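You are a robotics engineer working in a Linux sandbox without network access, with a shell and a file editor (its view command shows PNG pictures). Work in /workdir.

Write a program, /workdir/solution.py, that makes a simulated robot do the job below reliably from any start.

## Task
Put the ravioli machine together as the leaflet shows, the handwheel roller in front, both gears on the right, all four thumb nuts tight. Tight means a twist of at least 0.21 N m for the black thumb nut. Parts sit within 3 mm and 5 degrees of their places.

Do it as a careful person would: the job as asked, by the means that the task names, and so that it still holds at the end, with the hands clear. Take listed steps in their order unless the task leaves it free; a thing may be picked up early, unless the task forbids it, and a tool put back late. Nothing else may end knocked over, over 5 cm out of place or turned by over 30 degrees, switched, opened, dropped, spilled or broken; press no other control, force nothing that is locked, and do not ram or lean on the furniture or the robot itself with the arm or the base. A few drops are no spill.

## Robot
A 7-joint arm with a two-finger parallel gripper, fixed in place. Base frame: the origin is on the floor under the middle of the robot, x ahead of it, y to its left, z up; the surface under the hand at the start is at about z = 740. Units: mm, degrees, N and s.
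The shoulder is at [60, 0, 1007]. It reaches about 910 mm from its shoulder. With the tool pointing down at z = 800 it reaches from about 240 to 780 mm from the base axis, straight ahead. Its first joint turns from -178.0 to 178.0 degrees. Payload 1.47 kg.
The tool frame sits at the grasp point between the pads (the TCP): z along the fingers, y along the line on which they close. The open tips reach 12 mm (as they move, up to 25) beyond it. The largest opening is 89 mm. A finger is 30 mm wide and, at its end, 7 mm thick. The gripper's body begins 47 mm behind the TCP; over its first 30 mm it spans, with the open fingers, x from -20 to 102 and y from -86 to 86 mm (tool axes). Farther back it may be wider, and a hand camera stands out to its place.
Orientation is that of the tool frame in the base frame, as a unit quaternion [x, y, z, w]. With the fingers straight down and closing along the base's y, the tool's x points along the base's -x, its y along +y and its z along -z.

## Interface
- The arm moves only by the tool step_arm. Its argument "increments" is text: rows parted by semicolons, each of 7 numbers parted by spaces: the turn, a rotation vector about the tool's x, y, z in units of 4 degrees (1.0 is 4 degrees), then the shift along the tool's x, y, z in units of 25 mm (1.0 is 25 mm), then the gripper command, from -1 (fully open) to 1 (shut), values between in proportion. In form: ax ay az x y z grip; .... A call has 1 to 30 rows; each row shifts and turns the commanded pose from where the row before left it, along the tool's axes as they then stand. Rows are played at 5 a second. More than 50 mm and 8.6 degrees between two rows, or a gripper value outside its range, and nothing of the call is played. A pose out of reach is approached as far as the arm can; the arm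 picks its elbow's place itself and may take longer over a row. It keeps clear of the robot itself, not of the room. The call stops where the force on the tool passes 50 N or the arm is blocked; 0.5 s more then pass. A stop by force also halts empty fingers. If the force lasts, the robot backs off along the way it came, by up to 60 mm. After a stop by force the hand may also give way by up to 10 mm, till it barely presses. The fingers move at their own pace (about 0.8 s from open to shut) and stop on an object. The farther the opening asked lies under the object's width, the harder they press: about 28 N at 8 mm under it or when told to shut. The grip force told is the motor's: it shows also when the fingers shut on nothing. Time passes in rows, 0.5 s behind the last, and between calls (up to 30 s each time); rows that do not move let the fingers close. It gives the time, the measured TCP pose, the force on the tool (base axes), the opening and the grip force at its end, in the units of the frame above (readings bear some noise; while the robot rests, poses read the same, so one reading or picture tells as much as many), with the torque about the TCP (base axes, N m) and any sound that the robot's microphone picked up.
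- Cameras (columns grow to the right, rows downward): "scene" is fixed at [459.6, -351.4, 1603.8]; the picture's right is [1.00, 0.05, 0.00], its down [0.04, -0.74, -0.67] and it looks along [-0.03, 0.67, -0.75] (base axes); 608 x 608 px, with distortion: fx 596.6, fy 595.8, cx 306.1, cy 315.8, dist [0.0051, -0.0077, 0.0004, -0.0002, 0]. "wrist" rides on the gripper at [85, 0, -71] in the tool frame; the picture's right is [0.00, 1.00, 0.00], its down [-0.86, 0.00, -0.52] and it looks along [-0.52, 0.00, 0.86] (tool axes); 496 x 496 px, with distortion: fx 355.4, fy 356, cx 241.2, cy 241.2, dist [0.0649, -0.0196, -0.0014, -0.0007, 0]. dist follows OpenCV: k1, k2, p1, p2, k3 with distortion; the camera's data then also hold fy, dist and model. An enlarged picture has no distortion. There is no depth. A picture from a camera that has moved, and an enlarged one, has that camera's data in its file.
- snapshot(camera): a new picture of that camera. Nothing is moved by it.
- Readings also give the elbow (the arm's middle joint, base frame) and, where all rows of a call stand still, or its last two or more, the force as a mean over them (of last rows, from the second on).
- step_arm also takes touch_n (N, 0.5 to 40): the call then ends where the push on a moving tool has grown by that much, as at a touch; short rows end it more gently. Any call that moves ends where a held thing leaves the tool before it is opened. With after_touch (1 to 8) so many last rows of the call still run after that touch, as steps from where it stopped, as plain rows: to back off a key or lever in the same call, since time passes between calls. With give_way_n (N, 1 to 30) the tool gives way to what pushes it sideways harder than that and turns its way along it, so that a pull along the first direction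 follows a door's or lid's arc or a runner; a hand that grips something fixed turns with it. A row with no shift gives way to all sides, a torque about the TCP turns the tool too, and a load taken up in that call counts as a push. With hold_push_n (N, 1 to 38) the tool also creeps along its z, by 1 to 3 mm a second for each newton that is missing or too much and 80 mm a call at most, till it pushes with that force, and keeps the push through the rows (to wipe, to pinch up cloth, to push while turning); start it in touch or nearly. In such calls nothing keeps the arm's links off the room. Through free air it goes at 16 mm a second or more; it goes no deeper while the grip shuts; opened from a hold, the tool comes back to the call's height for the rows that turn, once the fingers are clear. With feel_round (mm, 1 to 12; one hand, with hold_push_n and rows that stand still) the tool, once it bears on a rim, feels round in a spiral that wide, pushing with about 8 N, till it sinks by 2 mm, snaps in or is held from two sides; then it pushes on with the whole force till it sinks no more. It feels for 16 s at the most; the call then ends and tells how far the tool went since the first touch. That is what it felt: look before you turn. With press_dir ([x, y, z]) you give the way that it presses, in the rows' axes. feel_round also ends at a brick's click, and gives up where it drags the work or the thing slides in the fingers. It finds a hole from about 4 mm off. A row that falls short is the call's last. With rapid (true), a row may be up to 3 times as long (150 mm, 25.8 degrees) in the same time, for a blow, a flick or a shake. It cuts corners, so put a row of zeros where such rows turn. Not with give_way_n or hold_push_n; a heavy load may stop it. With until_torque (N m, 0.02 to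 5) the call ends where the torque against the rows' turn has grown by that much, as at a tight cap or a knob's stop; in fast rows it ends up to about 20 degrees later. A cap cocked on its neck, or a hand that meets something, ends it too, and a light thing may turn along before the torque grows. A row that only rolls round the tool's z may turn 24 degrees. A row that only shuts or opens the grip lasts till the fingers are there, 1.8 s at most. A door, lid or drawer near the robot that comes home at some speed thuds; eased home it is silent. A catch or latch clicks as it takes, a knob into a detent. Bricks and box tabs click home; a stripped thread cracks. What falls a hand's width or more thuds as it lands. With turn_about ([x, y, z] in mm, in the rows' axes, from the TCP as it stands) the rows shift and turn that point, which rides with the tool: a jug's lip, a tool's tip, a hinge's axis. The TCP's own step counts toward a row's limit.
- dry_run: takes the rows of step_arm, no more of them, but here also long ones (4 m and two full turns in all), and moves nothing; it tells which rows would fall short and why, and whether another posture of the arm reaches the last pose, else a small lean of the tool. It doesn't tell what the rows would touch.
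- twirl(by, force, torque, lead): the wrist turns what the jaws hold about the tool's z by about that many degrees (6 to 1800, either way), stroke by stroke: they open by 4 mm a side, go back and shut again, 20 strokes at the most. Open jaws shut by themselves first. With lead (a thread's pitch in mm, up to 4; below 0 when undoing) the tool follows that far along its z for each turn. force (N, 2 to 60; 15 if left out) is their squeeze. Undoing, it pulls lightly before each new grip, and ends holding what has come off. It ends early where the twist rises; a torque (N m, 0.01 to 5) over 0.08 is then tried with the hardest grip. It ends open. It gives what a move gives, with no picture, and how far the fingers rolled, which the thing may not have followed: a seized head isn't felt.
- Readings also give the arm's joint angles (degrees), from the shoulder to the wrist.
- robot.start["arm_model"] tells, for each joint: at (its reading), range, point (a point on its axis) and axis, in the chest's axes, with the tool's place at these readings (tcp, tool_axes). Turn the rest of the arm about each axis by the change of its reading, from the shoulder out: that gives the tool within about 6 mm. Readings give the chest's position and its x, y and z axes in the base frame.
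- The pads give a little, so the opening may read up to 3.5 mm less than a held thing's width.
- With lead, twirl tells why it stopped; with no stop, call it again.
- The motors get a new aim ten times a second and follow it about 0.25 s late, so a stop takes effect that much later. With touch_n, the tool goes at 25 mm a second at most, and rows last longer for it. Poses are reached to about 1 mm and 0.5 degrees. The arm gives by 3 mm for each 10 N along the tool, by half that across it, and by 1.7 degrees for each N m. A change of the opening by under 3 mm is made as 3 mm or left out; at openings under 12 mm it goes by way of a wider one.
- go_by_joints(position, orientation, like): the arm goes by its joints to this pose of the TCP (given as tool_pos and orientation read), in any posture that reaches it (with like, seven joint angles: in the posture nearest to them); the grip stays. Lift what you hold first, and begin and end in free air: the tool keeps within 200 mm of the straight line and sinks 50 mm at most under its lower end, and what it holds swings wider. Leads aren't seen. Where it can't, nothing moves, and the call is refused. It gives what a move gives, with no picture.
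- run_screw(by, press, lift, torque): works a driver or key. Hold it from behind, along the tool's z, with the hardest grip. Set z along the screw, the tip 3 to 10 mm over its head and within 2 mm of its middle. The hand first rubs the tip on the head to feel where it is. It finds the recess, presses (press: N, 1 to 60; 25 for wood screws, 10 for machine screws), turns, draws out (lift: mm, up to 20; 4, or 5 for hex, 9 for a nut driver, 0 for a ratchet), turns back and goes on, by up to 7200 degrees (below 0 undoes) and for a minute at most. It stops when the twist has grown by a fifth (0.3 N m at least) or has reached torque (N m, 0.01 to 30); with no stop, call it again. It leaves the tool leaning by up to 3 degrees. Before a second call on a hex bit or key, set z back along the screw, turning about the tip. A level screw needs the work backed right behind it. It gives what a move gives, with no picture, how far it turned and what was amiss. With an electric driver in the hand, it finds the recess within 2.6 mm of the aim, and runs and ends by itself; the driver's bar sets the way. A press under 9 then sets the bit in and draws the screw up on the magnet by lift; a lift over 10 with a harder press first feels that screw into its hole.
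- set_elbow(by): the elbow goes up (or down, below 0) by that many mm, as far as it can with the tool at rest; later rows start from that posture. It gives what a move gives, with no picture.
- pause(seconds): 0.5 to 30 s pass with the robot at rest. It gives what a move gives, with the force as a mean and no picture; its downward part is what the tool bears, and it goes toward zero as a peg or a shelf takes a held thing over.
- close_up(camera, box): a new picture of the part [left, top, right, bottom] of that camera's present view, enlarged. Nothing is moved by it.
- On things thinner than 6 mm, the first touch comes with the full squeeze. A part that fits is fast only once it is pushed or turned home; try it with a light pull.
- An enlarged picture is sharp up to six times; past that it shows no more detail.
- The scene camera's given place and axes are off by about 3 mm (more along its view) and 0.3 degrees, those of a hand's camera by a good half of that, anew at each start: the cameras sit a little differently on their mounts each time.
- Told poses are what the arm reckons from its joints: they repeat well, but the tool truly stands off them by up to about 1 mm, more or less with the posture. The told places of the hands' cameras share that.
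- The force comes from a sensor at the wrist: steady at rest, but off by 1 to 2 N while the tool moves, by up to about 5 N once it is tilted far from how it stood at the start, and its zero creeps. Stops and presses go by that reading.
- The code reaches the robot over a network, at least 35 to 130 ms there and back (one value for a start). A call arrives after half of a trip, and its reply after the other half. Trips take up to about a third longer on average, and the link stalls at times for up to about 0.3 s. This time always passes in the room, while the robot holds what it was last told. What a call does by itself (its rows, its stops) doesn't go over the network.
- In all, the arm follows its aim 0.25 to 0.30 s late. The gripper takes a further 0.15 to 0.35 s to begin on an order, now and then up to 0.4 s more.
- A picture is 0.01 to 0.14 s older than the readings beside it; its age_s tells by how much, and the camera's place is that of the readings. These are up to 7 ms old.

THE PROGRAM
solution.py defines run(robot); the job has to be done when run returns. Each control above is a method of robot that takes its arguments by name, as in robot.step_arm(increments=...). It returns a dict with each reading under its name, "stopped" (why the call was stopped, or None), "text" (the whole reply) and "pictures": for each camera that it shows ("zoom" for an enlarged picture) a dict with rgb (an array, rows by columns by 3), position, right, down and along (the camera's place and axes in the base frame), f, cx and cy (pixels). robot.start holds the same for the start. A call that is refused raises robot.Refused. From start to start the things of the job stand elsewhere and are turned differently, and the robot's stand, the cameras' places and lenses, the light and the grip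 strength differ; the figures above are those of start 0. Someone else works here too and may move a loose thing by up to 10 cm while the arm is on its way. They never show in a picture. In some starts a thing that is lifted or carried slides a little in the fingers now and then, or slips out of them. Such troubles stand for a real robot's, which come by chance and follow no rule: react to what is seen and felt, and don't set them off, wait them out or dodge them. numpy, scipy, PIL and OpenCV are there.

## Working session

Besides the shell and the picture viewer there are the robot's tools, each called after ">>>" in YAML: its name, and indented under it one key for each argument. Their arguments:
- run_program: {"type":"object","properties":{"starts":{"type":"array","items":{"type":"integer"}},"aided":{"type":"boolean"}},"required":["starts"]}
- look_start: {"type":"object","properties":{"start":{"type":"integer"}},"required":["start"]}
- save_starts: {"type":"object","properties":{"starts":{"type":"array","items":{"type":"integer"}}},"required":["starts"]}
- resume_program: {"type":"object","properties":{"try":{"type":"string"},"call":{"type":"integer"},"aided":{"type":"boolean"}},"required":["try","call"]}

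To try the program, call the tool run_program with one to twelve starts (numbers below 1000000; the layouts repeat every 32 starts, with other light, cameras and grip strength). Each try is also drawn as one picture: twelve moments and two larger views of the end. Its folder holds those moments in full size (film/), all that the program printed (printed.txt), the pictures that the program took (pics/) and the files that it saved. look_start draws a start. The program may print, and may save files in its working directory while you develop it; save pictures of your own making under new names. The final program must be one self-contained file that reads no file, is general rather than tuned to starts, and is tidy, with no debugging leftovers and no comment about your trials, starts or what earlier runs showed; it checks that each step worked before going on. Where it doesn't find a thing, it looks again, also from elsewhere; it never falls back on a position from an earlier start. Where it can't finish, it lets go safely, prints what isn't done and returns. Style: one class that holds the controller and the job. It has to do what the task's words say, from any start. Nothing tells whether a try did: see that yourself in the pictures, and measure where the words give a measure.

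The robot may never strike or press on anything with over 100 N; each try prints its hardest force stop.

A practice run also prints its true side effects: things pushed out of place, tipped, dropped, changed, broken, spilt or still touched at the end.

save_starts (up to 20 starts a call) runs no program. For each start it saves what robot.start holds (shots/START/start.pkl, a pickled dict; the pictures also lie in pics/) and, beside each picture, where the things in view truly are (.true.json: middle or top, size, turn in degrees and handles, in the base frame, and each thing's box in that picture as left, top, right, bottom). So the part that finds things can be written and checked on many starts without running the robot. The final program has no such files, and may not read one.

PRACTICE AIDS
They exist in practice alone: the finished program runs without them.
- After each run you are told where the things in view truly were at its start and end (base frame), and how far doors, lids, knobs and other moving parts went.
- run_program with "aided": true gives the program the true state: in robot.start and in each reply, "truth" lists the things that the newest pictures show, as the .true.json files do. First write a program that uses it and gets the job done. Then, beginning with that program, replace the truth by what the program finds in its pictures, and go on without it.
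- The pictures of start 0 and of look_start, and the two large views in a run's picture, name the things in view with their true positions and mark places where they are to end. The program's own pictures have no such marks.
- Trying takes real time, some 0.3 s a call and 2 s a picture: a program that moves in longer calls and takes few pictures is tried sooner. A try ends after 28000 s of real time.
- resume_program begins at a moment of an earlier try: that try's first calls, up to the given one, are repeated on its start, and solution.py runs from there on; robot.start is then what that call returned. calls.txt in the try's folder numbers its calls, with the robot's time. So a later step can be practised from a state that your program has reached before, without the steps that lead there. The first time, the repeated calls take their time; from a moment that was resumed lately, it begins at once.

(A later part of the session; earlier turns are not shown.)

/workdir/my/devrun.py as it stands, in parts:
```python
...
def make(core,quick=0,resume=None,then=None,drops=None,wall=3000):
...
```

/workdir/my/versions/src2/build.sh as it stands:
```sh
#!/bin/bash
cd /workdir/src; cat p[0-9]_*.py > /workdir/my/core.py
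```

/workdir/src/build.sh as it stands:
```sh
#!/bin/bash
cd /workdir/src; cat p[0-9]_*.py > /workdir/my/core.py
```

```bash
cd /workdir/src; cat p7_find.py; sed -n 1,300p p8_job.py
```

```text
# ---------------------------------------------------------------------------
# Finding things

FLAT = np.array([8, 8, 0, 0, 0, 10])
LEVEL = np.array([8, 8, 8, 0, 0, 10])
FREE = np.array([8, 8, 8, 10, 10, 10])
# The part of the table where things can be, in the frame's axes.
BENCH = both(680), (-270, 280)
CREDIBLE, LIKELY, CERTAIN = 0.27, 0.42, 0.5


def camera_pose(picture):
    return pose_of([picture['right'], picture['down'], picture['along']], picture['position'])


def make_thing(kind, pose, placed=False):
    return Record(kind=kind, pose=pose, placed=placed, pushed=False, fallen=False)


def around(spot, reach):
    return shift(*spot[:2], TABLE), both(reach), both(reach)


def red_spots(picture):
    """Where the large red patches of a picture are, the largest first."""
    view = make_view(picture, camera_pose(picture), solids_of([]))
    red = cv2.morphologyEx(np.uint8(view.colours['red'] > 0.5), cv2.MORPH_OPEN, np.ones((3, 3)))
    _, _, sizes, centres = cv2.connectedComponentsWithStats(red)
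    eye = view.camera[:3, 3]
    ways = [ray(view, centres[1 + index]) for index in np.argsort(-sizes[1:, 4])[:3]]
    return [eye + way * (TABLE + 50 - eye[2]) / way[2] for way in ways]


def credit(kind, pose, views, others):
    """How far the pictures bear out a thing at this pose; about a half if it is there."""
    found = judge(SHAPES[kind], pose, views, others)
    return found.edges * (0.3 + 0.7 * found.colour) * found.seen / (found.seen + 0.25)


def best_fit(kind, starts, views, others, slack, basis=None):
    """The credit and the pose of the best fit from these starts."""
    poses = [fit(SHAPES[kind], pose, views, others, slack, basis) for pose in starts]
    credits = [credit(kind, pose, views, others) for pose in poses]
    return max(credits), poses[np.argmax(credits)]


def perch_fit(kind, start, views, others):
    """The credit and the pose of a part at any height, tipped only if that fits clearly better."""
    sure, pose = best_fit(kind, [start], views, others, LEVEL)
    tipped = fit(SHAPES[kind], start, views, others, FREE)
    more, tipped = best_fit(kind, [tipped], views, others, FREE)
    return (more, tipped) if more > 1.15 * sure else (sure, pose)


def on_bench(pose, frame):
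    return all(low < at < high for at, (low, high) in zip((inverse(frame) @ pose)[:2, 3], BENCH))


def collides(kind, pose, things):
    """Whether a thing at this pose would be inside the table or one of the others."""
    solids = solids_of([thing for thing in things if {thing.kind, kind} != {'guard', 'rack'}
                        and not ('cradle' in (thing.kind, kind) and 'roller' in thing.kind + kind)])
    alike = solids_of([thing for thing in things if thing.kind == kind])
    core = np.vstack([surface(solid, 6, 5) for solid in SHAPES[kind].solids]), np.zeros(1)
    return (gaps_at(np.vstack([solids, FLOOR]), SHAPES[kind].hull, [pose])[0] < -4
            or gaps_at(alike, core, [pose])[0] < 1)


def masking(things, kind, height):
    """The solids that a part which lies at this height is not to be looked for on."""
    solids = solids_of([thing for thing in things if thing.kind != kind], 'walls')
    alike = solids_of([thing for thing in things if thing.kind == kind], 'walls')
    tops = solids[:, 2] + extents(solids)[:, 2]
    return np.vstack([solids[tops > TABLE + height + 20] if height else solids, alike])


def find(kind, count, rests, views, things, area, least=CREDIBLE, heights=()):
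    """Up to count more things of a kind, lying in the area in one of these ways; with heights,
    about so and about that high over the table."""
    others, entry, starts, found = solids_of(things, 'walls'), KIT[kind], [], []
    for rest, height in itertools.product(rests, heights or [0]):
        headings = entry.headings if rest[2, 2] > 0.9 else range(0, 360, entry.headings.step)
        starts += search(SHAPES[kind], raised(rest, height), views, masking(things, kind, height),
                         area, headings, 3 if heights else count + 8, entry.cell)
    starts = [start for start in starts if kind == 'leaflet' or on_bench(start[1], things[0].pose)]
    for score, pose in sorted(starts, key=lambda start: -start[0])[:80]:
        sure, pose = (perch_fit(kind, pose, views, others) if heights
                      else best_fit(kind, [pose], views, others, FLAT))
        if sure > least:
            found.append((sure + 0.3 * score, pose))
    new = []
    for _, pose in sorted(found, key=lambda entry: -entry[0]):
        if len(new) < count and not collides(kind, pose, things + new):
            new.append(make_thing(kind, pose))
    return new


def find_fallen(kind, views, things, area, least):
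    """A part that lies any way: on the table, on or against other things, or on the machine."""
    entry, machine = KIT[kind], around(things[0].pose[:3, 3], 120)
    found = find(kind, 1, [entry.usual] + entry.rests, views, things, area, max(least, CERTAIN))
    for where, heights in ((area, range(0, 50, 9)), (machine, range(9, 150, 9))):
        if not found and np.linalg.norm((where[0] - area[0])[:3, 3]) < 1.5 * area[1][1]:
            found = find(kind, 1, entry.rests + entry.leans, views, things, where, least, heights)
    for part in found:
        part.fallen = True
    return found


def right_way_up(kind, pose, views, others):
    """Of a block's pose and the same upside down, the one that explains more of the edges."""
    def support(choice):
        found = judge(SHAPES[kind], choice, views, others)
        return (found.edges - 0.2) * found.seen

    height = SHAPES[kind].points[:, 2].max()
    return max(pose, pose @ shift(z=height) @ turn(X, 180), key=support)


def slid_along(pose, view, others):
    """An upright guard, moved lengthwise to where its top edge shows, by its colour or, in
    a glare, by its two sides.  What shows between the guard and the camera may be its end."""
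    steps, slides = np.arange(-130.0, 130), np.arange(-50.0, 51)[:, None]
    top = apply(pose, steps[:, None] * X + 49.5 * Z)
    sides = [edge_offsets(view, top + 2 * side * pose[:3, 1], pose[:3, 0], 2) for side in SIDES]
    lined = np.min([sure * (np.abs(offsets) < 1.3) for offsets, sure, _ in sides], 0)
    tinted = pick(view.colours['wood'], project(view, top)[0][:, None])[:, 0]
    shows = (np.clip(2 * tinted + lined, 0, 1) - 0.5) * in_sight(view, top, others)
    eye = apply(inverse(pose), view.camera[:3, 3])[0]
    between = (steps - slides) * (steps - eye) < 0
    match = np.where(np.abs(steps - slides) < 76, shows, between * shows.clip(0))
    return pose @ shift(slides[(match - np.abs(slides) / 5000).sum(1).argmax(), 0])


def refit(thing, views, others):
    """The credit and the pose of a thing that lies about where it was last seen."""
    entry, area = KIT[thing.kind], around(thing.pose[:3, 3], 18)
    near = search(SHAPES[thing.kind], inverse(area[0]) @ thing.pose, views, others, area,
                  entry.headings.step * np.arange(-4, 5), 2, 1.5)
    starts = [thing.pose] + [pose for _, pose in near]
    sure, pose = best_fit(thing.kind, starts, views, others, FLAT)
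    if thing.kind == 'guard' and pose[2, 2] > 0.9:
        sure, pose = best_fit('guard', [slid_along(pose, views[0], others)], views, others, FLAT)
    return sure, min(pose @ entry.twins, key=lambda twin: apart(twin, thing.pose)[1])


def on_seat(pose, seat):
    return np.linalg.norm((pose - seat)[:3, 3]) < 2.5 and pose[2, 2] > np.cos(np.radians(3))


def over_seat(pose, seat, within=25):
    x, y, z = (pose - seat)[:3, 3]
    return np.hypot(x, y) < within and z > -5 and pose[2, 2] > 0.9


def seat_fit(kind, seat, views, others):
    """The credit and the pose of a part on its seat or, if that is clearly better, off it."""
    slack = np.array([0.15, 0.15, 1.5, 0.5, 0.5, 3])
    spots = [seat @ turn(Z, heading) for heading in (KIT[kind].headings if kind == 'nut' else [0])]
    sure, pose = best_fit(kind, spots, views, others, slack, seat)
    offs = [shift(z=high) for high in (4, 8, 12, 17, 22, 28)]
    if kind == 'pan':
        offs = [shift(y=-out, z=high) for out in (4, 8, 14, 22) for high in (0, 4)]
    if len(views) > 1:
        slack = np.array([2, 2, 3, 3, 3, 3])
    more, other = best_fit(kind, [spot @ off for spot in spots for off in offs], views, others,
                           slack, seat)
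    return (more, other) if more > 1.15 * sure else (sure, pose)


# ---------------------------------------------------------------------------
# The job

WIDE = 88
TIGHT = 0.32
THREAD = 1.25
# Where to look for the parts, round by round, in the frame's axes.
SURVEY = [[(-440, 0), (-220, 0), (0, -110), (220, 0), (440, 0)],
          [(-330, 130), (0, 150), (330, 130), (330, -150), (-330, -150)],
          [(-550, -80), (-150, 100), (-100, -180), (150, 60), (550, -80)]]
DITHERS = [(0, 0), (0, 0), (0, 3), (0, -3)]


class Setback(Exception):
    """A step went wrong; the robot has to look again."""


class Assembler:
    """Keeps track of the things on the table and puts the machine together."""

    def __init__(self, robot):
        self.robot, self.state = robot, robot.start
        self.tool, self.arm = tool_pose(robot.start), make_arm(robot.start)
        self.camera = inverse(self.tool) @ camera_pose(robot.start['pictures']['wrist'])
        self.mount = np.eye(4)
        self.opening, self.squeeze = WIDE, 0
        self.frame, self.region, self.things = None, None, []
        self.unseen = raised_floor(280)
        self.held, self.in_hand, self.way_back = None, None, None
        self.spot = self.tool[:3, 3]
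        self.dice = np.random.default_rng(0)

    # -- Moving -------------------------------------------------------------

    def call(self, control, **arguments):
        """Work one of the robot's controls; why it stopped, if it did."""
        reply = getattr(self.robot, control)(**arguments)
        self.state = {**self.state, **reply}
        self.tool = tool_pose(self.state)
        stopped = reply.get('stopped') or ''
        if self.held:
            self.held.pose = self.tool @ self.in_hand
            self.spot = self.held.pose[:3, 3]
            empty = self.state['opening'] < self.opening - 0.6 * self.squeeze
            if empty or 'left the tool' in stopped:
                part, self.held = self.held, None
                self.opening, self.squeeze = self.opening - self.squeeze, 0
                self.forget(part)
                raise Setback(f'the {part.kind} slipped out of the fingers')
        return stopped

    def step(self, rows, **options):
        grip = max(1 - (self.opening - self.squeeze) / 44.4, -1)
        text = '; '.join(' '.join(f'{value:.4f}' for value in (*row, grip)) for row in rows)
        return self.call('step_arm', increments=text, **options)

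    def move(self, *goals, stride=25.0, touch=None):
        """Move in straight lines, stride mm a row; False if a touch ended that."""
        rows = []
        for start, goal in zip((self.tool, *goals), goals):
            change = inverse(start) @ goal
            way, spin = change[:3, 3], rotation_vector(change)
            count = int(max(np.linalg.norm(way) / stride, np.linalg.norm(spin) / 5)) + 1
            rows += [np.r_[spin / 4, way @ turn(spin, index / count)[:3, :3] / 25] / count
                     for index in range(count)]
        rows.append(np.zeros(6))
        for first in range(0, len(rows), 30):
            stopped = self.step(rows[first:first + 30], **({'touch_n': touch} if touch else {}))
            if touch and 'as much as was asked' in stopped:
                return False
            if stopped:
                raise Setback(stopped)
        return True

    def set_jaws(self, opening):
        if opening != self.opening or self.squeeze:
            self.held, self.opening, self.squeeze = None, opening, 0
            self.step([np.zeros(6)])

    def obstacles(self, without=None):
        things = [thing for thing in self.things if thing is not self.held and thing is not without]
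        column = rod((*self.arm.shoulder[:2], 0), self.arm.shoulder + 40 * Z, 75)
        return np.vstack([solids_of(things), self.unseen, column])

    def hull(self, opening):
        """Spheres on the hand and what it holds, few enough to check long ways."""
        centres, radii = hand_shape(opening).hull
        if self.held:
            more = SHAPES[self.held.kind].hull
            centres = np.vstack([centres, apply(self.in_hand, more[0])])
            radii = np.r_[radii, more[1]]
        return centres[::3], radii[::3]

    def travel(self, goal):
        """Go to the goal: out into free air, across by the joints, and in again."""
        distance, angle = apart(self.tool, goal)
        there = (distance > 15 or angle > 10) and self.cross_over(goal)
        if not there and not self.move(goal, touch=8):
            raise Setback('the hand met something on its way')

    def cross_over(self, goal):
        """Go to the free air next to the goal; whether that is the goal itself."""
        room = self.arm, np.vstack([self.obstacles(), FLOOR]), self.hull(self.opening)
        for _ in range(3):
            way = way_between(*room, self.tool, goal, self.state['joint angles'])
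            if not way:
                break
            start, end = way
            if start.length:
                self.move(start.pose)
            if free_swing(*room, self.state['joint angles'], end.joints, FREE_AIR / 2):
                self.swing(end.pose, end.joints)
                return not end.length
        raise Setback('there is no free way for the hand')

    def swing(self, pose, joints):
        """Go by the joints; in two halves, if the robot will not go all the way at once."""
        try:
            stopped = self.call('go_by_joints', position=pose[:3, 3].tolist(), like=joints.tolist(),
                                orientation=Rotation.from_matrix(pose[:3, :3]).as_quat().tolist())
        except self.robot.Refused as refusal:
            halfway = (joints + self.state['joint angles']) / 2
            if np.abs(joints - halfway).max() < 15:
                raise Setback(str(refusal)) from refusal
            self.swing(forward(self.arm, halfway[None])[0][0], halfway)
            self.swing(pose, joints)
        else:
            if stopped:
                raise Setback(stopped)

    # -- Looking ------------------------------------------------------------

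    def look(self):
        self.call('snapshot', camera='wrist')
        picture = self.state['pictures']['wrist']
        fingers = hand_shape(max(round(self.state['opening']), 0)).solids[6:]
        return make_view(picture, camera_pose(picture) @ self.mount, moved(fingers, self.tool))

    def view_of(self, point, distance, unlike=(), slant=0, line=(0, 0, 0)):
        """A picture of the point from this far, if possible from another side than those views,
        at this slant and along this line.  The list is empty if the camera cannot get there."""
        tilts, cameras = map(np.array, zip(*[
            (tilt, shift(*point) @ side @ turn(X, 180 + tilt) @ roll @ shift(z=-distance))
            for tilt in (0, 12, 24, 36, 48) for side in spins(Z, 8 if tilt else 1)
            for roll in spins(Z, 12)]))
        tools = cameras @ inverse(self.camera)
        joints = postures(self.arm, tools)
        cost = (strain(self.arm, joints) + np.abs(tilts - slant) / 12
                + np.nan_to_num(np.abs(joints - self.state['joint angles']).max(1)) / 150)
        cost -= 12 * np.abs(cameras[:, :3, 2] @ line)
        for view in unlike:
            steps = inverse(view.camera) @ cameras
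            cost += 3 * np.exp(-(np.linalg.norm(rotation_vector(steps), axis=1) / 60) ** 2)
            cost += 3 * np.exp(-(np.linalg.norm(steps[:, :3, 3], axis=1) / 120) ** 2)
        gaps = gaps_at(np.vstack([self.obstacles(), FLOOR]), self.hull(WIDE), tools)
        cost[gaps < FREE_AIR] = np.inf
        for index in np.argsort(cost)[:min(8, np.isfinite(cost).sum())]:
            with suppress(Setback):
                self.travel(tools[index])
                self.set_jaws(WIDE)
                return [self.look()]
        return []

    def walls(self, without):
        return solids_of([thing for thing in self.things if thing is not without], 'walls')

    def forget(self, thing):
        self.things = [other for other in self.things if other is not thing]

    def lacking(self, kind):
        return KIT[kind].count - sum(thing.kind == kind for thing in self.things)

    def loose(self, kind):
        return [thing for thing in self.things if thing.kind == kind and not thing.placed]

    def find_frame(self):
        """Find the red frame, and with its help the error of the hand camera's mount."""
        form, nothing, views = SHAPES['frame'], solids_of([]), []
        for _ in range(3):
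            self.call('snapshot', camera='scene')
            for spot in red_spots(self.state['pictures']['scene']):
                for view in self.view_of(spot, 430, views):
                    views.append(view)
                    area = around(spot, 110)
                    found = search(form, np.eye(4), [view], nothing, area, range(0, 180, 4), 1, 3)
                    sure, pose = best_fit('frame', [found[0][1]], [view], nothing, 2 * FLAT)
                    if sure > CREDIBLE and self.measure_frame(pose):
                        return
        raise Setback('the frame was not found')

    def measure_frame(self, pose):
        """Look at the frame from four sides; whether one pose of it agrees with all of them."""
        if (pose[:3, 3] - self.arm.shoulder) @ pose[:3, 1] < 0:
            pose = pose @ turn(Z, 180)
        self.unseen = np.vstack([raised_floor(150), moved(LEAFLET_ROOM, pose)])
        views = []
        for _ in range(4):
            views += self.view_of(apply(pose, 70 * Z), 310, views, slant=20)
        if len(views) < 3:
            return False
        sightings = [refit(make_thing('frame', pose), [view], solids_of([]))[1] for view in views]
        pose, mount = calibrate(views, sightings)
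        for view in views:
            view.camera = view.camera @ mount
            if credit('frame', pose, [view], solids_of([])) < 1.3 * CREDIBLE:
                return False
        self.frame, self.mount, self.things = pose, mount, [make_thing('frame', pose, placed=True)]
        return True

    def gather(self, views, area, fallen=None):
        """Search the views for what is lacking; whether all parts are then known.
        fallen: search for parts in any pose, and ask this much credit of them."""
        for kind, entry in KIT.items():
            count = self.lacking(kind) if views else 0
            if fallen and entry.grips:
                for _ in range(count):
                    self.things += find_fallen(kind, views, self.things, area, fallen)
            elif count:
                within = (self.frame, both(220), (120, 330)) if kind == 'leaflet' else area
                self.things += find(kind, count, [entry.usual], views, self.things, within)
        return not any(self.lacking(kind) for kind, _ in STEPS)

    def sweeps(self):
        """Pictures of the whole table, more of them each time, and the area that they show."""
        views = []
        for spots in SURVEY:
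            for x, y in spots:
                views += self.view_of(apply(self.frame, (x, y, 0)), 430)
            yield views, (self.frame, *BENCH)

    def survey(self):
        """Look the table over until all parts are known."""
        for views, area in self.sweeps():
            if self.gather(views, area):
                break
        self.unseen = moved(LEAFLET_ROOM, self.frame)[:self.lacking('leaflet')]
        self.region = cv2.convexHull(np.float32([thing.pose[:2, 3] for thing in self.things]))[:, 0]

    def recheck(self, thing, views):
        """See whether a thing still lies as it did, has tipped over or is gone."""
        others = self.walls(thing)
        if judge(SHAPES[thing.kind], thing.pose, views, others).seen < 0.6:
            return
        sure, thing.pose = refit(thing, views, others)
        self.forget(thing)
        tipped = sure < CERTAIN and KIT[thing.kind].grips and find_fallen(
            thing.kind, views, self.things, around(thing.pose[:3, 3], 50), max(1.2 * sure, LIKELY))
        if tipped or sure > CREDIBLE:
            self.things += tipped or [thing]

    def review(self, spot, least=LIKELY):
        """Look again at the things around this spot, and for what has gone from there."""
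        spot, views = np.r_[spot[:2], TABLE + 10], []
        for reach, distance, slant, enough in ((130, 330, 10, CERTAIN), (220, 380, 25, least)):
            for _ in range(2):
                views += self.view_of(spot, distance, views, slant)
            for thing in list(self.things):
                if not thing.placed and np.linalg.norm(thing.pose[:3, 3] - spot) < 160:
                    self.recheck(thing, views)
            if self.gather(views, around(spot, reach), enough):
                return

    def leads(self, kind):
        """Spots where a lost part may be: in the machine, or where something looks like it."""
        yield self.frame[:3, 3]
        rests = [KIT[kind].usual] + KIT[kind].rests
        for views, area in self.sweeps():
            for thing in find(kind, 2, rests, views, self.things, area, 0.7 * CREDIBLE):
                yield thing.pose[:3, 3]

    def seek(self, kind):
        """Follow all leads to a lost part; in the end, make do with a poor sight of it."""
        spots = [self.spot]
        for spot in self.leads(kind):
            if all(np.linalg.norm((spot - other)[:2]) > 80 for other in spots):
                spots.append(spot)
                self.review(spot)
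                if self.loose(kind):
                    return
        for spot in spots:
            self.review(spot, CREDIBLE)
            if self.loose(kind):
                return
        raise Setback(f'a {kind} is missing')

    def frame_error(self, view):
        """How far the frame, seen from here, lies off where the arm reckons it to be."""
        seen = fit(SHAPES['frame'], self.frame, [view], self.walls(self.things[0]),
                   np.array([1, 1, 0.5, 0, 0, 0.2]), reaches=(4, 3, 2, 2))
        return seen @ inverse(self.frame)

    def sight_held(self, view):
        """See whether the part has slid down or turned between the pads."""
        kind, pose, others = self.held.kind, self.held.pose, self.walls(self.held)
        upright = turn(Y, np.degrees(np.arctan2(-self.tool[2, 0], -self.tool[2, 2])))
        pads = self.tool @ shift(z=18) @ upright
        size = np.abs(apply(inverse(pads) @ pose, SHAPES[kind].points)).max()
        slack = np.array([0.1, 0.1, 1, 0.1, 20 / size, 0.1])
```

```bash
cd /workdir/src; sed -n 301,610p p8_job.py
```

```text
        slid = [raised(pads @ turn(Y, tilt / size) @ inverse(pads) @ pose, -sag)
                for sag in (-3, 0, 3, 6, 9) for tilt in (-180, 0, 180)]
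        least = CREDIBLE / 2
        for starts in ([pose], slid):
            sure, seen = best_fit(kind, starts, [view], others, slack, pads)
            if sure > least:
                least, self.held.pose, self.in_hand = 1.3 * sure, seen, inverse(self.tool) @ seen

    def sits(self, part, seat):
        """Whether the part is seen on its seat.  If not, it is noted as seen, or as lost."""
        views = [self.look()]
        for _ in range(3):
            error = self.frame_error(views[-1])
            sure, pose = seat_fit(part.kind, error @ seat, views, self.walls(part))
            part.pose = inverse(error) @ pose
            if sure > CREDIBLE and on_seat(part.pose, seat):
                part.pose, part.placed = seat, True
                return True
            if len(views) < 3:
                views += self.view_of(seat[:3, 3], 270, views, slant=30)
        if sure < CREDIBLE:
            self.forget(part)
        return False

    # -- Taking and laying --------------------------------------------------

    def choose(self, parts, seat, doubt):
        """The part that is easiest to bring to the seat, how to take it and where to lay it.
        The more doubt there is, the likelier another grip than the best is tried."""
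        kind = parts[0].kind
        best, landing = (np.inf,), seat @ KIT[kind].landing
        for staged, slid, enough in ((0, 0, 2 * REGRIP), (1, 0, np.inf), (1, 1, np.inf)):
            for part in parts:
                solids = self.obstacles(part)
                source = make_place(self.arm, kind, part.pose, rocks=KIT[kind].rocks,
                                    slide=way_out(solids, kind, part.pose) if slid else 0 * Z)
                source.cost += doubt * self.dice.random(source.cost.shape)
                stages = stages_for(self.arm, solids, kind, self.region) if staged else []
                route = plan(self.arm, solids, source, stages,
                             make_place(self.arm, kind, landing, is_seat=True), best[0])
                if route[0] < best[0]:
                    best = (*route, part)
            if best[0] < enough:
                break
        if np.isinf(best[0]):
            self.spot = self.dice.choice(parts).pose[:3, 3]
            raise Setback(f'no {kind} lies where the hand can take it')
        return best[1:]

    def line_up(self, part, hold):
        """Stand off the part and look closely; False if it needs another hold after all.
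        A guard is first seen from where both its ends show, a fallen bearing along its groove."""
        part.pose, self.spot = hold.place, hold.place[:3, 3]
        views, unsure = [], part.fallen and 'bearing' in part.kind
        if unsure:
            views = self.view_of(apply(part.pose, 11 * Z), 260, slant=48, line=part.pose[:3, 0])
        if part.kind == 'guard':
            views, unsure = self.view_of(self.spot, 340), part.pose[2, 2] < 0.9
        self.set_jaws(min(hold.opening, self.opening))
        self.travel(standoff(self.arm, hold.tool))
        self.set_jaws(hold.opening)
        views.append(self.look())
        pose = refit(part, views, self.walls(part))[1]
        if unsure:
            pose = right_way_up(part.kind, pose, views, self.walls(part))
        if credit(part.kind, pose, views[-1:], self.walls(part)) < CREDIBLE:
            raise Setback(f'the {part.kind} is not where it was')
        hold.tool = pose @ inverse(part.pose) @ hold.tool
        distance, angle = apart(part.pose, pose)
        part.pose = hold.place = pose
        place = Record(kind=part.kind, pose=pose, is_seat=False, slide=hold.slide)
        return (distance < 8 and angle < 9 and np.isfinite(
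            check_hold(self.arm, self.obstacles(part), place, hold.grip, hold.tool)[0]))

    def take(self, part, hold):
        """Go in from the standoff and shut the fingers on the part."""
        outside = hold.tool @ shift(z=-apart(self.tool, hold.tool)[0])
        if not self.move(outside, hold.tool, touch=6):
            if apart(self.tool, hold.tool)[0] > 2.5:
                self.move(outside)
                raise Setback(f'the fingers met something at the {part.kind}')
            self.move(self.tool @ shift(z=-0.5))
        x, _, z = (inverse(self.tool) @ hold.tool)[:3, 3]
        self.set_jaws(0)
        width, expected = self.state['opening'], hold.grip.width
        if not 0.5 * expected < width < expected + 4 or hold.grip.firm and width < expected - 4:
            self.set_jaws(hold.opening)
            self.move(outside)
            raise Setback(f'the fingers missed the {part.kind}')
        self.held, self.opening, self.way_back = part, round(width), hold
        self.squeeze, self.in_hand = self.opening, inverse(self.tool) @ part.pose
        if hold.grip.firm:
            self.squeeze = min(KIT[part.kind].squeeze, self.opening)
            self.in_hand = shift(x, 0, z) @ inverse(hold.grip.tool)

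    def lift(self, part, hold):
        """Lift the part.  A guard that the pads hold aslant can jam in its rack; the rack is
        then set down a little nearer, where the hand can stand more upright."""
        slid = shift(*hold.slide) @ self.tool
        if not self.move(slid, raised(slid, LIFT), touch=20):
            raise Setback(f'the {part.kind} is caught')
        aslant = apart(hold.tool, hold.place @ hold.grip.tool)[1] > 3
        for rack in self.loose('rack') if aslant and part.kind == 'guard' else []:
            views, along_with = [self.look()], part.pose @ inverse(hold.place) @ rack.pose
            stayed, came = (best_fit('rack', [pose], views, self.walls(rack), np.full(6, 3))[0]
                            for pose in (rack.pose, along_with))
            if came > max(stayed, CREDIBLE / 2):
                self.move(stepped_out(self.arm, self.tool, (-LIFT, 0, 20, 0)), stride=5, touch=6)
                self.let_go(hold.opening)
                raise Setback('the rack came up with the guard')

    def lower(self, above, goal, deepest):
        """Feel down to the goal, and round for the way in where the part bears on a rim."""
        self.move(above, deepest, stride=3, touch=6)
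        for _ in range(2):
            if self.tool[2, 3] > goal[2, 3] + 4:
                self.step([np.zeros(6)] * 3, hold_push_n=8, feel_round=4,
                          press_dir=(-self.tool[2, :3]).tolist())
                too_deep = deepest[2, 3] - self.tool[2, 3]
                if too_deep > 1.5:
                    self.move(raised(self.tool, too_deep), stride=5)
        return self.tool[2, 3] <= goal[2, 3] + 4

    def lay(self, hold):
        """Carry the part to its place and set it down, still in the fingers."""
        part, place, solids = self.held, hold.place, np.vstack([self.obstacles(), FLOOR])
        hover = max(free_height(solids, SHAPES[part.kind].hull, place, 11), hold.drop + 15)
        self.travel(raised(hold.tool, hover))
        self.squeeze = min(max(self.squeeze, 8), self.opening)
        for x, y in DITHERS:
            view = self.look()
            self.sight_held(view)
            error = self.frame_error(view) if hold.is_seat else np.eye(4)
            goal = shift(*self.frame[:3, :2] @ (x, y)) @ error @ place @ inverse(self.in_hand)
            sag = np.clip(goal[2, 3] - hold.tool[2, 3], 0, 10)
            above = raised(goal, hover - sag)
            if self.lower(above, raised(goal, hold.drop), raised(goal, (hold.drop or -1.5) - sag)):
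                return place
            self.move(raised(self.tool, above[2, 3] - self.tool[2, 3]), stride=10)
        raise Setback(f'the {part.kind} does not go in')

    def let_go(self, opening):
        self.set_jaws(opening)
        self.back_off()

    def back_off(self):
        self.move(standoff(self.arm, self.tool), stride=15)

    def put_down(self):
        """Lay what the hand holds back where it was; failing that, on what is under it."""
        part = self.held
        try:
            part.pose = self.lay(self.way_back)
        except Setback:
            with suppress(Setback):
                if self.held:
                    self.move(raised(self.tool, TABLE - self.tool[2, 3]), stride=5, touch=6)
        self.let_go(self.way_back.opening)

    # -- The steps ----------------------------------------------------------

    def fingertip_at(self, tips, start, part, touch):
        """Bring the shut fingers straight down to a point of the part, from start mm over it."""
        self.set_jaws(0)
        tools = np.array([shift(*tips) @ turn(Z, rotation_vector(self.frame)[2] + heading)
                          @ turn(X, 180) @ shift(z=-fingertip(0)) for heading in (-90, 90)])
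        cost = strain(self.arm, postures(self.arm, tools))
        cost[hand_gaps(self.obstacles(part), 0, tools) < LEAST_GAP] = np.inf
        if np.isinf(cost.min()):
            raise Setback(f'the fingers cannot get at the {part.kind}')
        self.travel(raised(tools[cost.argmin()], start))
        self.move(tools[cost.argmin()], stride=3, touch=touch)

    def over_pan(self, y):
        """The tool's pose with the fingertips inside the pan, clear of its floor."""
        return shift(*apply(self.frame, (0, y, 20 + fingertip(0))) - self.tool[:3, 3]) @ self.tool

    def jiggle_pan(self, y):
        """Press on the pan's floor and drag it to and fro, so that it drops between its rails;
        whether the floor is felt to be down."""
        self.move(self.over_pan(y), stride=10)
        self.move(raised(self.tool, -12), stride=3, touch=3)
        across = np.r_[0, 0, 0, self.frame[:3, 0] @ self.tool[:3, :3] / 25]
        self.step(np.outer((0, 0, 2, 1.5, 0, -2, -3, -2, 0, 2, 1.5, 0), across), hold_push_n=5)
        floor = self.tool[2, 3] - fingertip(0) - TABLE
        self.move(raised(self.tool, 8), stride=5)
        return floor < 13.3

    def push_home(self, part, seat):
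        """With a fingertip: the pan slides in from the front, all else goes down."""
        if part.kind == 'pan':
            self.fingertip_at(apply(self.frame, (0, 22, 20)), 25, part, 8)
            for _ in range(3):
                self.jiggle_pan(22)
                self.move(self.over_pan(56.5), stride=4, touch=8)
                if self.jiggle_pan(-25):
                    break
            self.move(raised(self.tool, 150))
        else:
            high = part.pose[2, 3] - seat[2, 3]
            self.fingertip_at(apply(seat, KIT[part.kind].button), high + 15, part, 15)
            self.back_off()

    def tighten(self):
        """Turn the nut in the fingers until it no longer yields to the twist."""
        self.held, self.opening, self.squeeze = None, self.opening + 8, 0
        for _ in range(7):
            self.call('twirl', by=1800, force=15, torque=TIGHT, lead=THREAD)
            if 'rose to the torque' in self.state['text'] and self.state['fingers rolled'] < 30:
                return True
        return False

    def install(self, kind, seat, doubt):
        """One go at bringing a part to this seat; whether it now sits there."""
        there = [part for part in self.loose(kind) if over_seat(part.pose, seat)]
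        if there and not there[0].pushed and (kind == 'pan' or KIT[kind].button):
            there[0].pushed = True
            self.push_home(there[0], seat)
            return self.sits(there[0], seat)
        on_top = [part for part in self.loose(kind) if part.pose[2, 3] > TABLE + 70]
        taking, laying, part = self.choose(there or on_top or self.loose(kind), seat, doubt)
        if not self.line_up(part, taking):
            return False
        self.take(part, taking)
        if not (kind == 'nut' and laying.is_seat and over_seat(part.pose, seat, 3)):
            self.lift(part, taking)
            part.pose, part.pushed = self.lay(laying), False
        slack = kind == 'nut' and laying.is_seat and not self.tighten()
        self.let_go(max(laying.opening, 43 * (kind == 'nut')))
        if not laying.is_seat:
            if part.pose[2, 2] < 0.9:
                self.forget(part)
                self.review(self.spot)
            return False
        if kind == 'pan':
            self.push_home(part, seat)
        if not self.sits(part, seat):
            raise Setback(f'the {kind} does not sit right')
        if slack:
            part.placed = False
            raise Setback('the nut is not tight yet')
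        return True

    def recover(self, kind, seat):
        """Free the hand and find out how things lie now."""
        if self.held:
            with suppress(Setback):
                self.put_down()
        if self.lacking(kind) and np.linalg.norm((self.spot - seat[:3, 3])[:2]) < 60:
            views = []
            for _ in range(2):
                views += self.view_of(seat[:3, 3], 270, views, slant=30)
            sure, pose = seat_fit(kind, seat, views, self.walls(None))
            if sure > CREDIBLE:
                self.things.append(make_thing(kind, pose))
        if not any(over_seat(part.pose, seat) for part in self.loose(kind)):
            self.review(self.spot)

    def fill(self, kind, seat):
        """Keep trying until a part of this kind sits on the seat."""
        for attempt in range(14):
            if not self.loose(kind):
                self.seek(kind)
            try:
                if self.install(kind, seat, max(attempt - 2, 0) / 2):
                    return
            except Setback as setback:
                print(f'Setback: {setback}.')
                self.recover(kind, seat)
        raise Setback(f'a {kind} could not be put in')

    def to_do(self):
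        return [(kind, self.frame @ seat) for kind, seats in STEPS for seat in seats
                if not any(thing.placed and np.allclose(thing.pose, self.frame @ seat)
                           for thing in self.things)]

    def assemble(self):
        self.find_frame()
        self.survey()
        for kind, seat in self.to_do():
            self.fill(kind, seat)

    def finish(self):
        """Leave the hand empty and clear of everything, and tell how far the job got."""
        with suppress(Setback):
            if self.held:
                self.put_down()
        if self.frame is None:
            print('Not done: nothing has been put together.')
            return
        self.view_of(apply(self.frame, 100 * Z), 430)
        left = [kind for kind, _ in self.to_do()]
        print(f'Not done: {", ".join(left)}.' if left else 'The machine is put together.')


def run(robot):
    assembler = Assembler(robot)
    try:
        assembler.assemble()
    except Setback as setback:
        print(f'Giving up: {setback}.')
    assembler.finish()
```

```bash
cd /workdir/src; sh build.sh; cd ../my; (timeout 500 python mock1.py 2 2>&1 | tail -30); ls /workdir/runs/034_start68/ | grep state; ./dr 034 68 | tail -8 | cut -c1-600
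```

```text
state_022.pkl
state_051.pkl
state_064.pkl
state_079.pkl
state_093.pkl
state_110.pkl
state_130.pkl
state_154.pkl
state_173.pkl
state_191.pkl
state_207.pkl
state_226.pkl
state_245.pkl
state_259.pkl
state_272.pkl
state_288.pkl
state_302.pkl
state_308.pkl
state_313.pkl
state_318.pkl
state_323.pkl
state_328.pkl
state_333.pkl
state_338.pkl
state_343.pkl
state_348.pkl
state_353.pkl
state_358.pkl
state_363.pkl
state_368.pkl

#71 DROP white bearing at [-311 -62 84] => [[-248.0, -17.0, 11], 180] whi[-247 -17 24]up[0 0 -1]c51 
#102 DROP white bearing at [6 -0 186] => [[2.0, 6.0, 23], 0] whi[6 7 14]up[-0.2 0 1]c51 stage whi[-423 -146 12]up[-1 0 0]c61 
#214 DROP handwheel roller at [-328 39 74] => [[-336.0, 39.0, 36], 5] han[-328 39 36]up[0 0.3 0.9]c45 
#280 DROP blue bearing at [-145 -19 151] => [[-136.0, -26.0, 11], 180] blu[-136 -26 22]up[0 0 -1]c55 !where hand can take it #372 SKIP blue 
```

```bash
cd /workdir/my; cat mock1.py; (time timeout 550 python -u mock1.py 2 2>&1 | tail -40)
```

```text
import os,sys; sys.path.insert(0,'/workdir/my')
import core, devrun, t10
from core import *
import pickle
n=int(sys.argv[1]); os.makedirs(f'/tmp/mock/{n}',exist_ok=True); os.chdir(f'/tmp/mock/{n}')
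start=pickle.load(open(f'/workdir/shots/{n}/start.pkl','rb')); T,F=t10.layout(n); T[0].placed=True
arm=make_arm(start); cam=inverse(tool_pose(start))@camera_pose(start['pictures']['wrist'])
class R:
    class Refused(Exception): pass
    def __init__(s): s.start=start; s.P=tool_pose(start); s.q=start['joint angles']; s.w=88; s.t=0; s.want=0
    def rep(s,**k):
        return {'tool_pos':s.P[:3,3].tolist(),'orientation':Rotation.from_matrix(s.P[:3,:3]).as_quat().tolist(),'joint angles':list(s.q),'time_s':s.t,'stopped':None,'text':'','opening':s.w,'wrist_force':[0,0,0],**k}
    def go_by_joints(s,position,orientation,like):
        s.P=tool_pose({'tool_pos':position,'orientation':orientation}); s.t+=1.2+np.abs(np.array(like)-s.q).max()/55; s.q=like; return s.rep()
    def step_arm(s,increments,touch_n=None,**k):
        rows=[np.array(r.split(),float) for r in increments.split(';')]; assert len(rows)<=30
        for r in rows:
            assert np.linalg.norm(r[3:6])<=2 and np.linalg.norm(r[:3])*4<=8.6 and abs(r[6])<=1
            s.P=s.P@shift(*r[3:6]*25)@turn(r[:3]*4,1); s.t+=max(0.2,np.linalg.norm(r[3:6]) if touch_n else 0)
        s.w=max(44.4*(1-r[6]),s.want); s.t+=0.5
        q=postures(arm,s.P[None])[0]; assert not np.isnan(q).any(); s.q=q
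        return s.rep()
    def snapshot(s,camera):
        c=s.P@cam; p=dict(start['pictures']['wrist'],position=c[:3,3],right=c[:3,0],down=c[:3,1],along=c[:3,2])
        return s.rep(pictures={'wrist':p,'scene':start['pictures']['scene']})
    def twirl(s,**k): s.w=43; return s.rep(text='rose to the torque',**{'fingers rolled':1})
core.best_fit=lambda kind,starts,*a,**k:(0.5,starts[0])
core.refit=lambda thing,*a:(0.5,thing.pose); core.credit=lambda *a:0.5
core.fit=lambda form,pose,*a,**k:pose
core.calibrate=lambda p,v:(F,np.eye(4))
core.search=lambda *a:[(1,F)]
core.find=lambda kind,count,*a:[t for t in T if t.kind==kind and not any(t is o for o in a[2])]
run=devrun.make(core); r=R(); take=run.Dev.take; fa=run.Dev.let_go
def tk(s,part,hold): r.want=hold.grip.width; take(s,part,hold)
for t in T: t.pushed=t.fallen=False
def lg(s,*a): fa(s,*a); r.want=0
run.Dev.take=tk; run.Dev.let_go=lg; run.Dev.note=lambda *a:None
run(r)
real	1m42.177s
user	1m41.306s
sys	0m0.216s
```

```bash
grep -E "^==|END|Error|Setback|together|Not done" /tmp/mock/2/log.txt | cut -c1-160; cd /workdir; cat > solution.py <<'E'
import sys; sys.path.insert(0,'/workdir/my')
import core, devrun
run = devrun.make(core, quick=4, wall=2000, resume='/workdir/runs/034_start68/state_308.pkl')
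E
./my/lg 034 68 300 314
```

```text
== #21 pan -> [0.0 0.0 8.0]  from [ 375.4 -140.4   -0.0] w3 c0.0 tilt0 | seat drop 0.0 tilt0 (0s cpu)
== #50 white bearing -> [-85.0  26.5  76.0]  from [-199.4  -59.8    0.0] w25 c0.0 tilt0 | seat drop 0.0 tilt0 (3s cpu)
== #64 white bearing -> [-85.0 -26.5  76.0]  from [-347.2  -69.3    0.0] w25 c0.0 tilt0 | seat drop 0.0 tilt0 (2s cpu)
== #77 white bearing -> [85.0 26.5 76.0]  from [-320.9 -222.5    0.0] w25 c0.0 tilt0 | seat drop 0.0 tilt0 (2s cpu)
== #91 white bearing -> [ 85.0 -26.5  76.0]  from [-78.9 121.9   0.0] w33 c2.0 tilt5 | STAGE drop 0.0 tilt0 (22s cpu)
== #105 white bearing -> [ 85.0 -26.5  76.0]  from [ 339.1 -141.4    0.0] w25 c0.0 tilt0 | seat drop 0.0 tilt0 (1s cpu)
== #118 plain roller -> [ 0.0 26.5 98.0]  from [-271.6  111.9   36.0] w52 c0.8 tilt15 | seat drop 0.0 tilt0 (2s cpu)
== #133 handwheel roller -> [  0.0 -26.5  98.0]  from [-257.7   33.1   36.0] w52 c0.0 tilt8 | seat drop 0.0 tilt60 (1s cpu)
== #148 blue bearing -> [-85.0  26.5  98.0]  from [-269.6 -131.0   -0.0] w25 c1.0 tilt0 | seat drop 0.0 tilt0 (4s cpu)
== #163 blue bearing -> [-85.0 -26.5  98.0]  from [-419.0 -127.7    0.0] w25 c1.0 tilt0 | seat drop 4.0 tilt0 (4s cpu)
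== #176 blue bearing -> [85.0 26.5 98.0]  from [-513.1   30.1   -0.0] w25 c2.7 tilt30 | seat drop 16.0 tilt30 (3s cpu)
== #190 blue bearing -> [ 85.0 -26.5  98.0]  from [-140.7  -51.0    0.0] w38 c3.7 tilt30 | STAGE drop 0.0 tilt30 (20s cpu)
== #205 blue bearing -> [ 85.0 -26.5  98.0]  from [-244.3 -125.3    0.0] w25 c1.0 tilt0 | seat drop 16.0 tilt0 (1s cpu)
== #219 guard -> [ 0.0 60.0 68.0]  from [287.8  -3.2   6.0] w4 c0.5 tilt0 | seat drop 12.0 tilt0 (6s cpu)
== #236 guard -> [  0.0 -60.0  68.0]  from [297.9  35.5   6.0] w4 c2.2 tilt30 | seat drop 12.0 tilt30 (3s cpu)
== #252 bar -> [-85.0   0.0 120.0]  from [ 212.0 -157.9   -0.0] w24 c0.0 tilt0 | seat drop 0.0 tilt0 (0s cpu)
== #267 bar -> [ 85.0   0.0 120.0]  from [  98.5 -114.7   -0.0] w24 c2.8 tilt15 | seat drop 0.0 tilt15 (0s cpu)
== #283 nut -> [-85.0  60.0 132.0]  from [ 149.1 -198.9    0.0] w27 c0.0 tilt0 | seat drop 0.0 tilt0 (1s cpu)
== #298 nut -> [-85.0 -60.0 132.0]  from [  97.0 -174.5   -0.0] w27 c0.0 tilt0 | seat drop 0.0 tilt0 (1s cpu)
== #314 nut -> [ 85.0  60.0 132.0]  from [ -44.2 -165.9    0.0] w27 c0.0 tilt0 | seat drop 0.0 tilt0 (0s cpu)
== #330 nut -> [ 85.0 -60.0 132.0]  from [ -99.3 -122.4    0.0] w27 c0.8 tilt15 | STAGE drop 0.0 tilt15 (12s cpu)
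== #344 nut -> [ 85.0 -60.0 132.0]  from [-191.3 -107.4    0.0] w27 c0.0 tilt0 | seat drop 0.0 tilt0 (0s cpu)
== #359 hopper -> [  0.0   0.0 132.0]  from [319.5 176.4   0.0] w3 c3.5 tilt46 | seat drop 0.0 tilt46 (0s cpu)
The machine is put together.
END robot 657s wall 101s
   #300 751s step_ [ 84.9  21.0 157.6] F[-0.2 -0.6  0.0] w31.3 
   #301 754s step_ [ 84.8 -24.3 236.2] F[-0.1 -0.6 -0.2] w31.3 
frame error [ 0.2 -0.6  0.0] [0.0 0.0 0.1]
SEEN1 blue bearing off [ 0.0 -0.0 -0.3] [0.1 0.1 0.0] credit 0.47 TRUE-ours [ 0.1  1.2 -0.0] tilt 0
Setback: no blue bearing lies where the hand can take it.
RECOVER spot [-135.6  -26.4   22.0] truth [-86 -26 109]/0 [-85  27 109]/0 [ 85  28 109]/0
   #304 786s go_by [-119.2  -45.4  236.5] F[ 0.0 -0.3  0.1] w31.3 
   #305 788s step_ [-118.8  -45.5  236.5] F[ 0.0 -0.5  0.2] w88.1 
   #307 790s go_by [-209.8  -57.1  223.3] F[-0.1 -0.7 -0.1] w88.1 
gather 2 views 0s:  lacking []
Setback: no blue bearing lies where the hand can take it.
RECOVER spot [-135.5  -26.4   22.0] truth [-86 -26 109]/0 [-85  27 109]/0 [-136  -26   11]/180 [ 85  28 109]/0
   #310 822s go_by [-158.1  -27.4  237.0] F[-0.3 -0.6  0.3] w88.1 
   #312 826s go_by [-124.2  -27.0  237.9] F[-0.3 -0.4  0.0] w88.1 
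gather 2 views 0s:  lacking []
Setback: no blue bearing lies where the hand can take it.
RECOVER spot [-135.5  -26.7   22.0] truth [-86 -26 109]/0 [-85  27 109]/0 [ 85  28 109]/0
```

>>> resume_program:
  try: "034_start68"
  call: 308
  aided: true

```text
start 68: the program ran to its end; ended at 1904 s after 344 calls; force stops 0; side effects: rav bar1 is still touched; picture: runs/035_start68/film.png
truly, at the start (base frame, mm): white lower bearing middle [16.0, 600.0, 751.0], turned 164.0 degrees; blue upper bearing middle [186.0, 462.0, 751.0], turned 111.0 degrees; white lower bearing middle [208.0, 316.0, 751.0], turned -157.0 degrees; blue upper bearing middle [480.0, 477.0, 751.0], turned 107.0 degrees; white lower bearing middle [109.0, 514.0, 751.0], turned 61.0 degrees; blue upper bearing middle [107.0, 412.0, 751.0], turned 108.0 degrees; white lower bearing middle [269.0, 288.0, 751.0], turned -157.0 degrees; blue upper bearing middle [325.0, 411.0, 751.0], turned 75.0 degrees; handwheel roller middle [251.0, 584.0, 776.0], turned -42.0 degrees; plain roller middle [315.0, 634.0, 776.0], turned -42.0 degrees; catch pan middle [613.0, -85.0, 750.0], turned 44.0 degrees; yellow finger guard middle [663.0, 135.0, 771.0], turned -51.0 degrees; clamp bar middle [718.0, -26.0, 754.0], turned -148.0 degrees; yellow finger guard middle [694.0, 160.0, 771.0], turned -51.0 degrees; clamp bar middle [547.0, 207.0, 754.0], turned -46.0 degrees; filling hopper middle [860.0, 230.0, 772.0], turned -4.0 degrees
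truly, at the end (base frame, mm): blue upper bearing middle [381.0, 360.0, 849.0], turned 135.0 degrees; blue upper bearing middle [418.0, 398.0, 849.0], turned 135.0 degrees; blue upper bearing middle [501.0, 239.0, 849.0], turned 134.0 degrees; blue upper bearing middle [540.0, 277.0, 860.0], turned 135.0 degrees; handwheel roller middle [437.0, 304.0, 838.0], turned -45.0 degrees; plain roller middle [483.0, 333.0, 838.0], turned -45.0 degrees; catch pan middle [459.0, 320.0, 758.0], turned -45.0 degrees; yellow finger guard middle [503.0, 360.0, 833.0], turned -45.0 degrees; clamp bar middle [400.0, 379.0, 874.0], turned -45.0 degrees; yellow finger guard middle [416.0, 277.0, 833.0], turned -45.0 degrees; clamp bar middle [519.0, 257.0, 887.0], turned -44.0 degrees; filling hopper middle [860.0, 230.0, 772.0], turned -4.0 degrees; black thumb nut middle [352.0, 199.0, 749.0], turned 146.0 degrees; black thumb nut middle [282.0, 222.0, 749.0], turned -59.0 degrees; black thumb nut middle [367.0, 127.0, 749.0], turned 18.0 degrees; black thumb nut middle [447.0, 110.0, 749.0], turned 106.0 degrees
```

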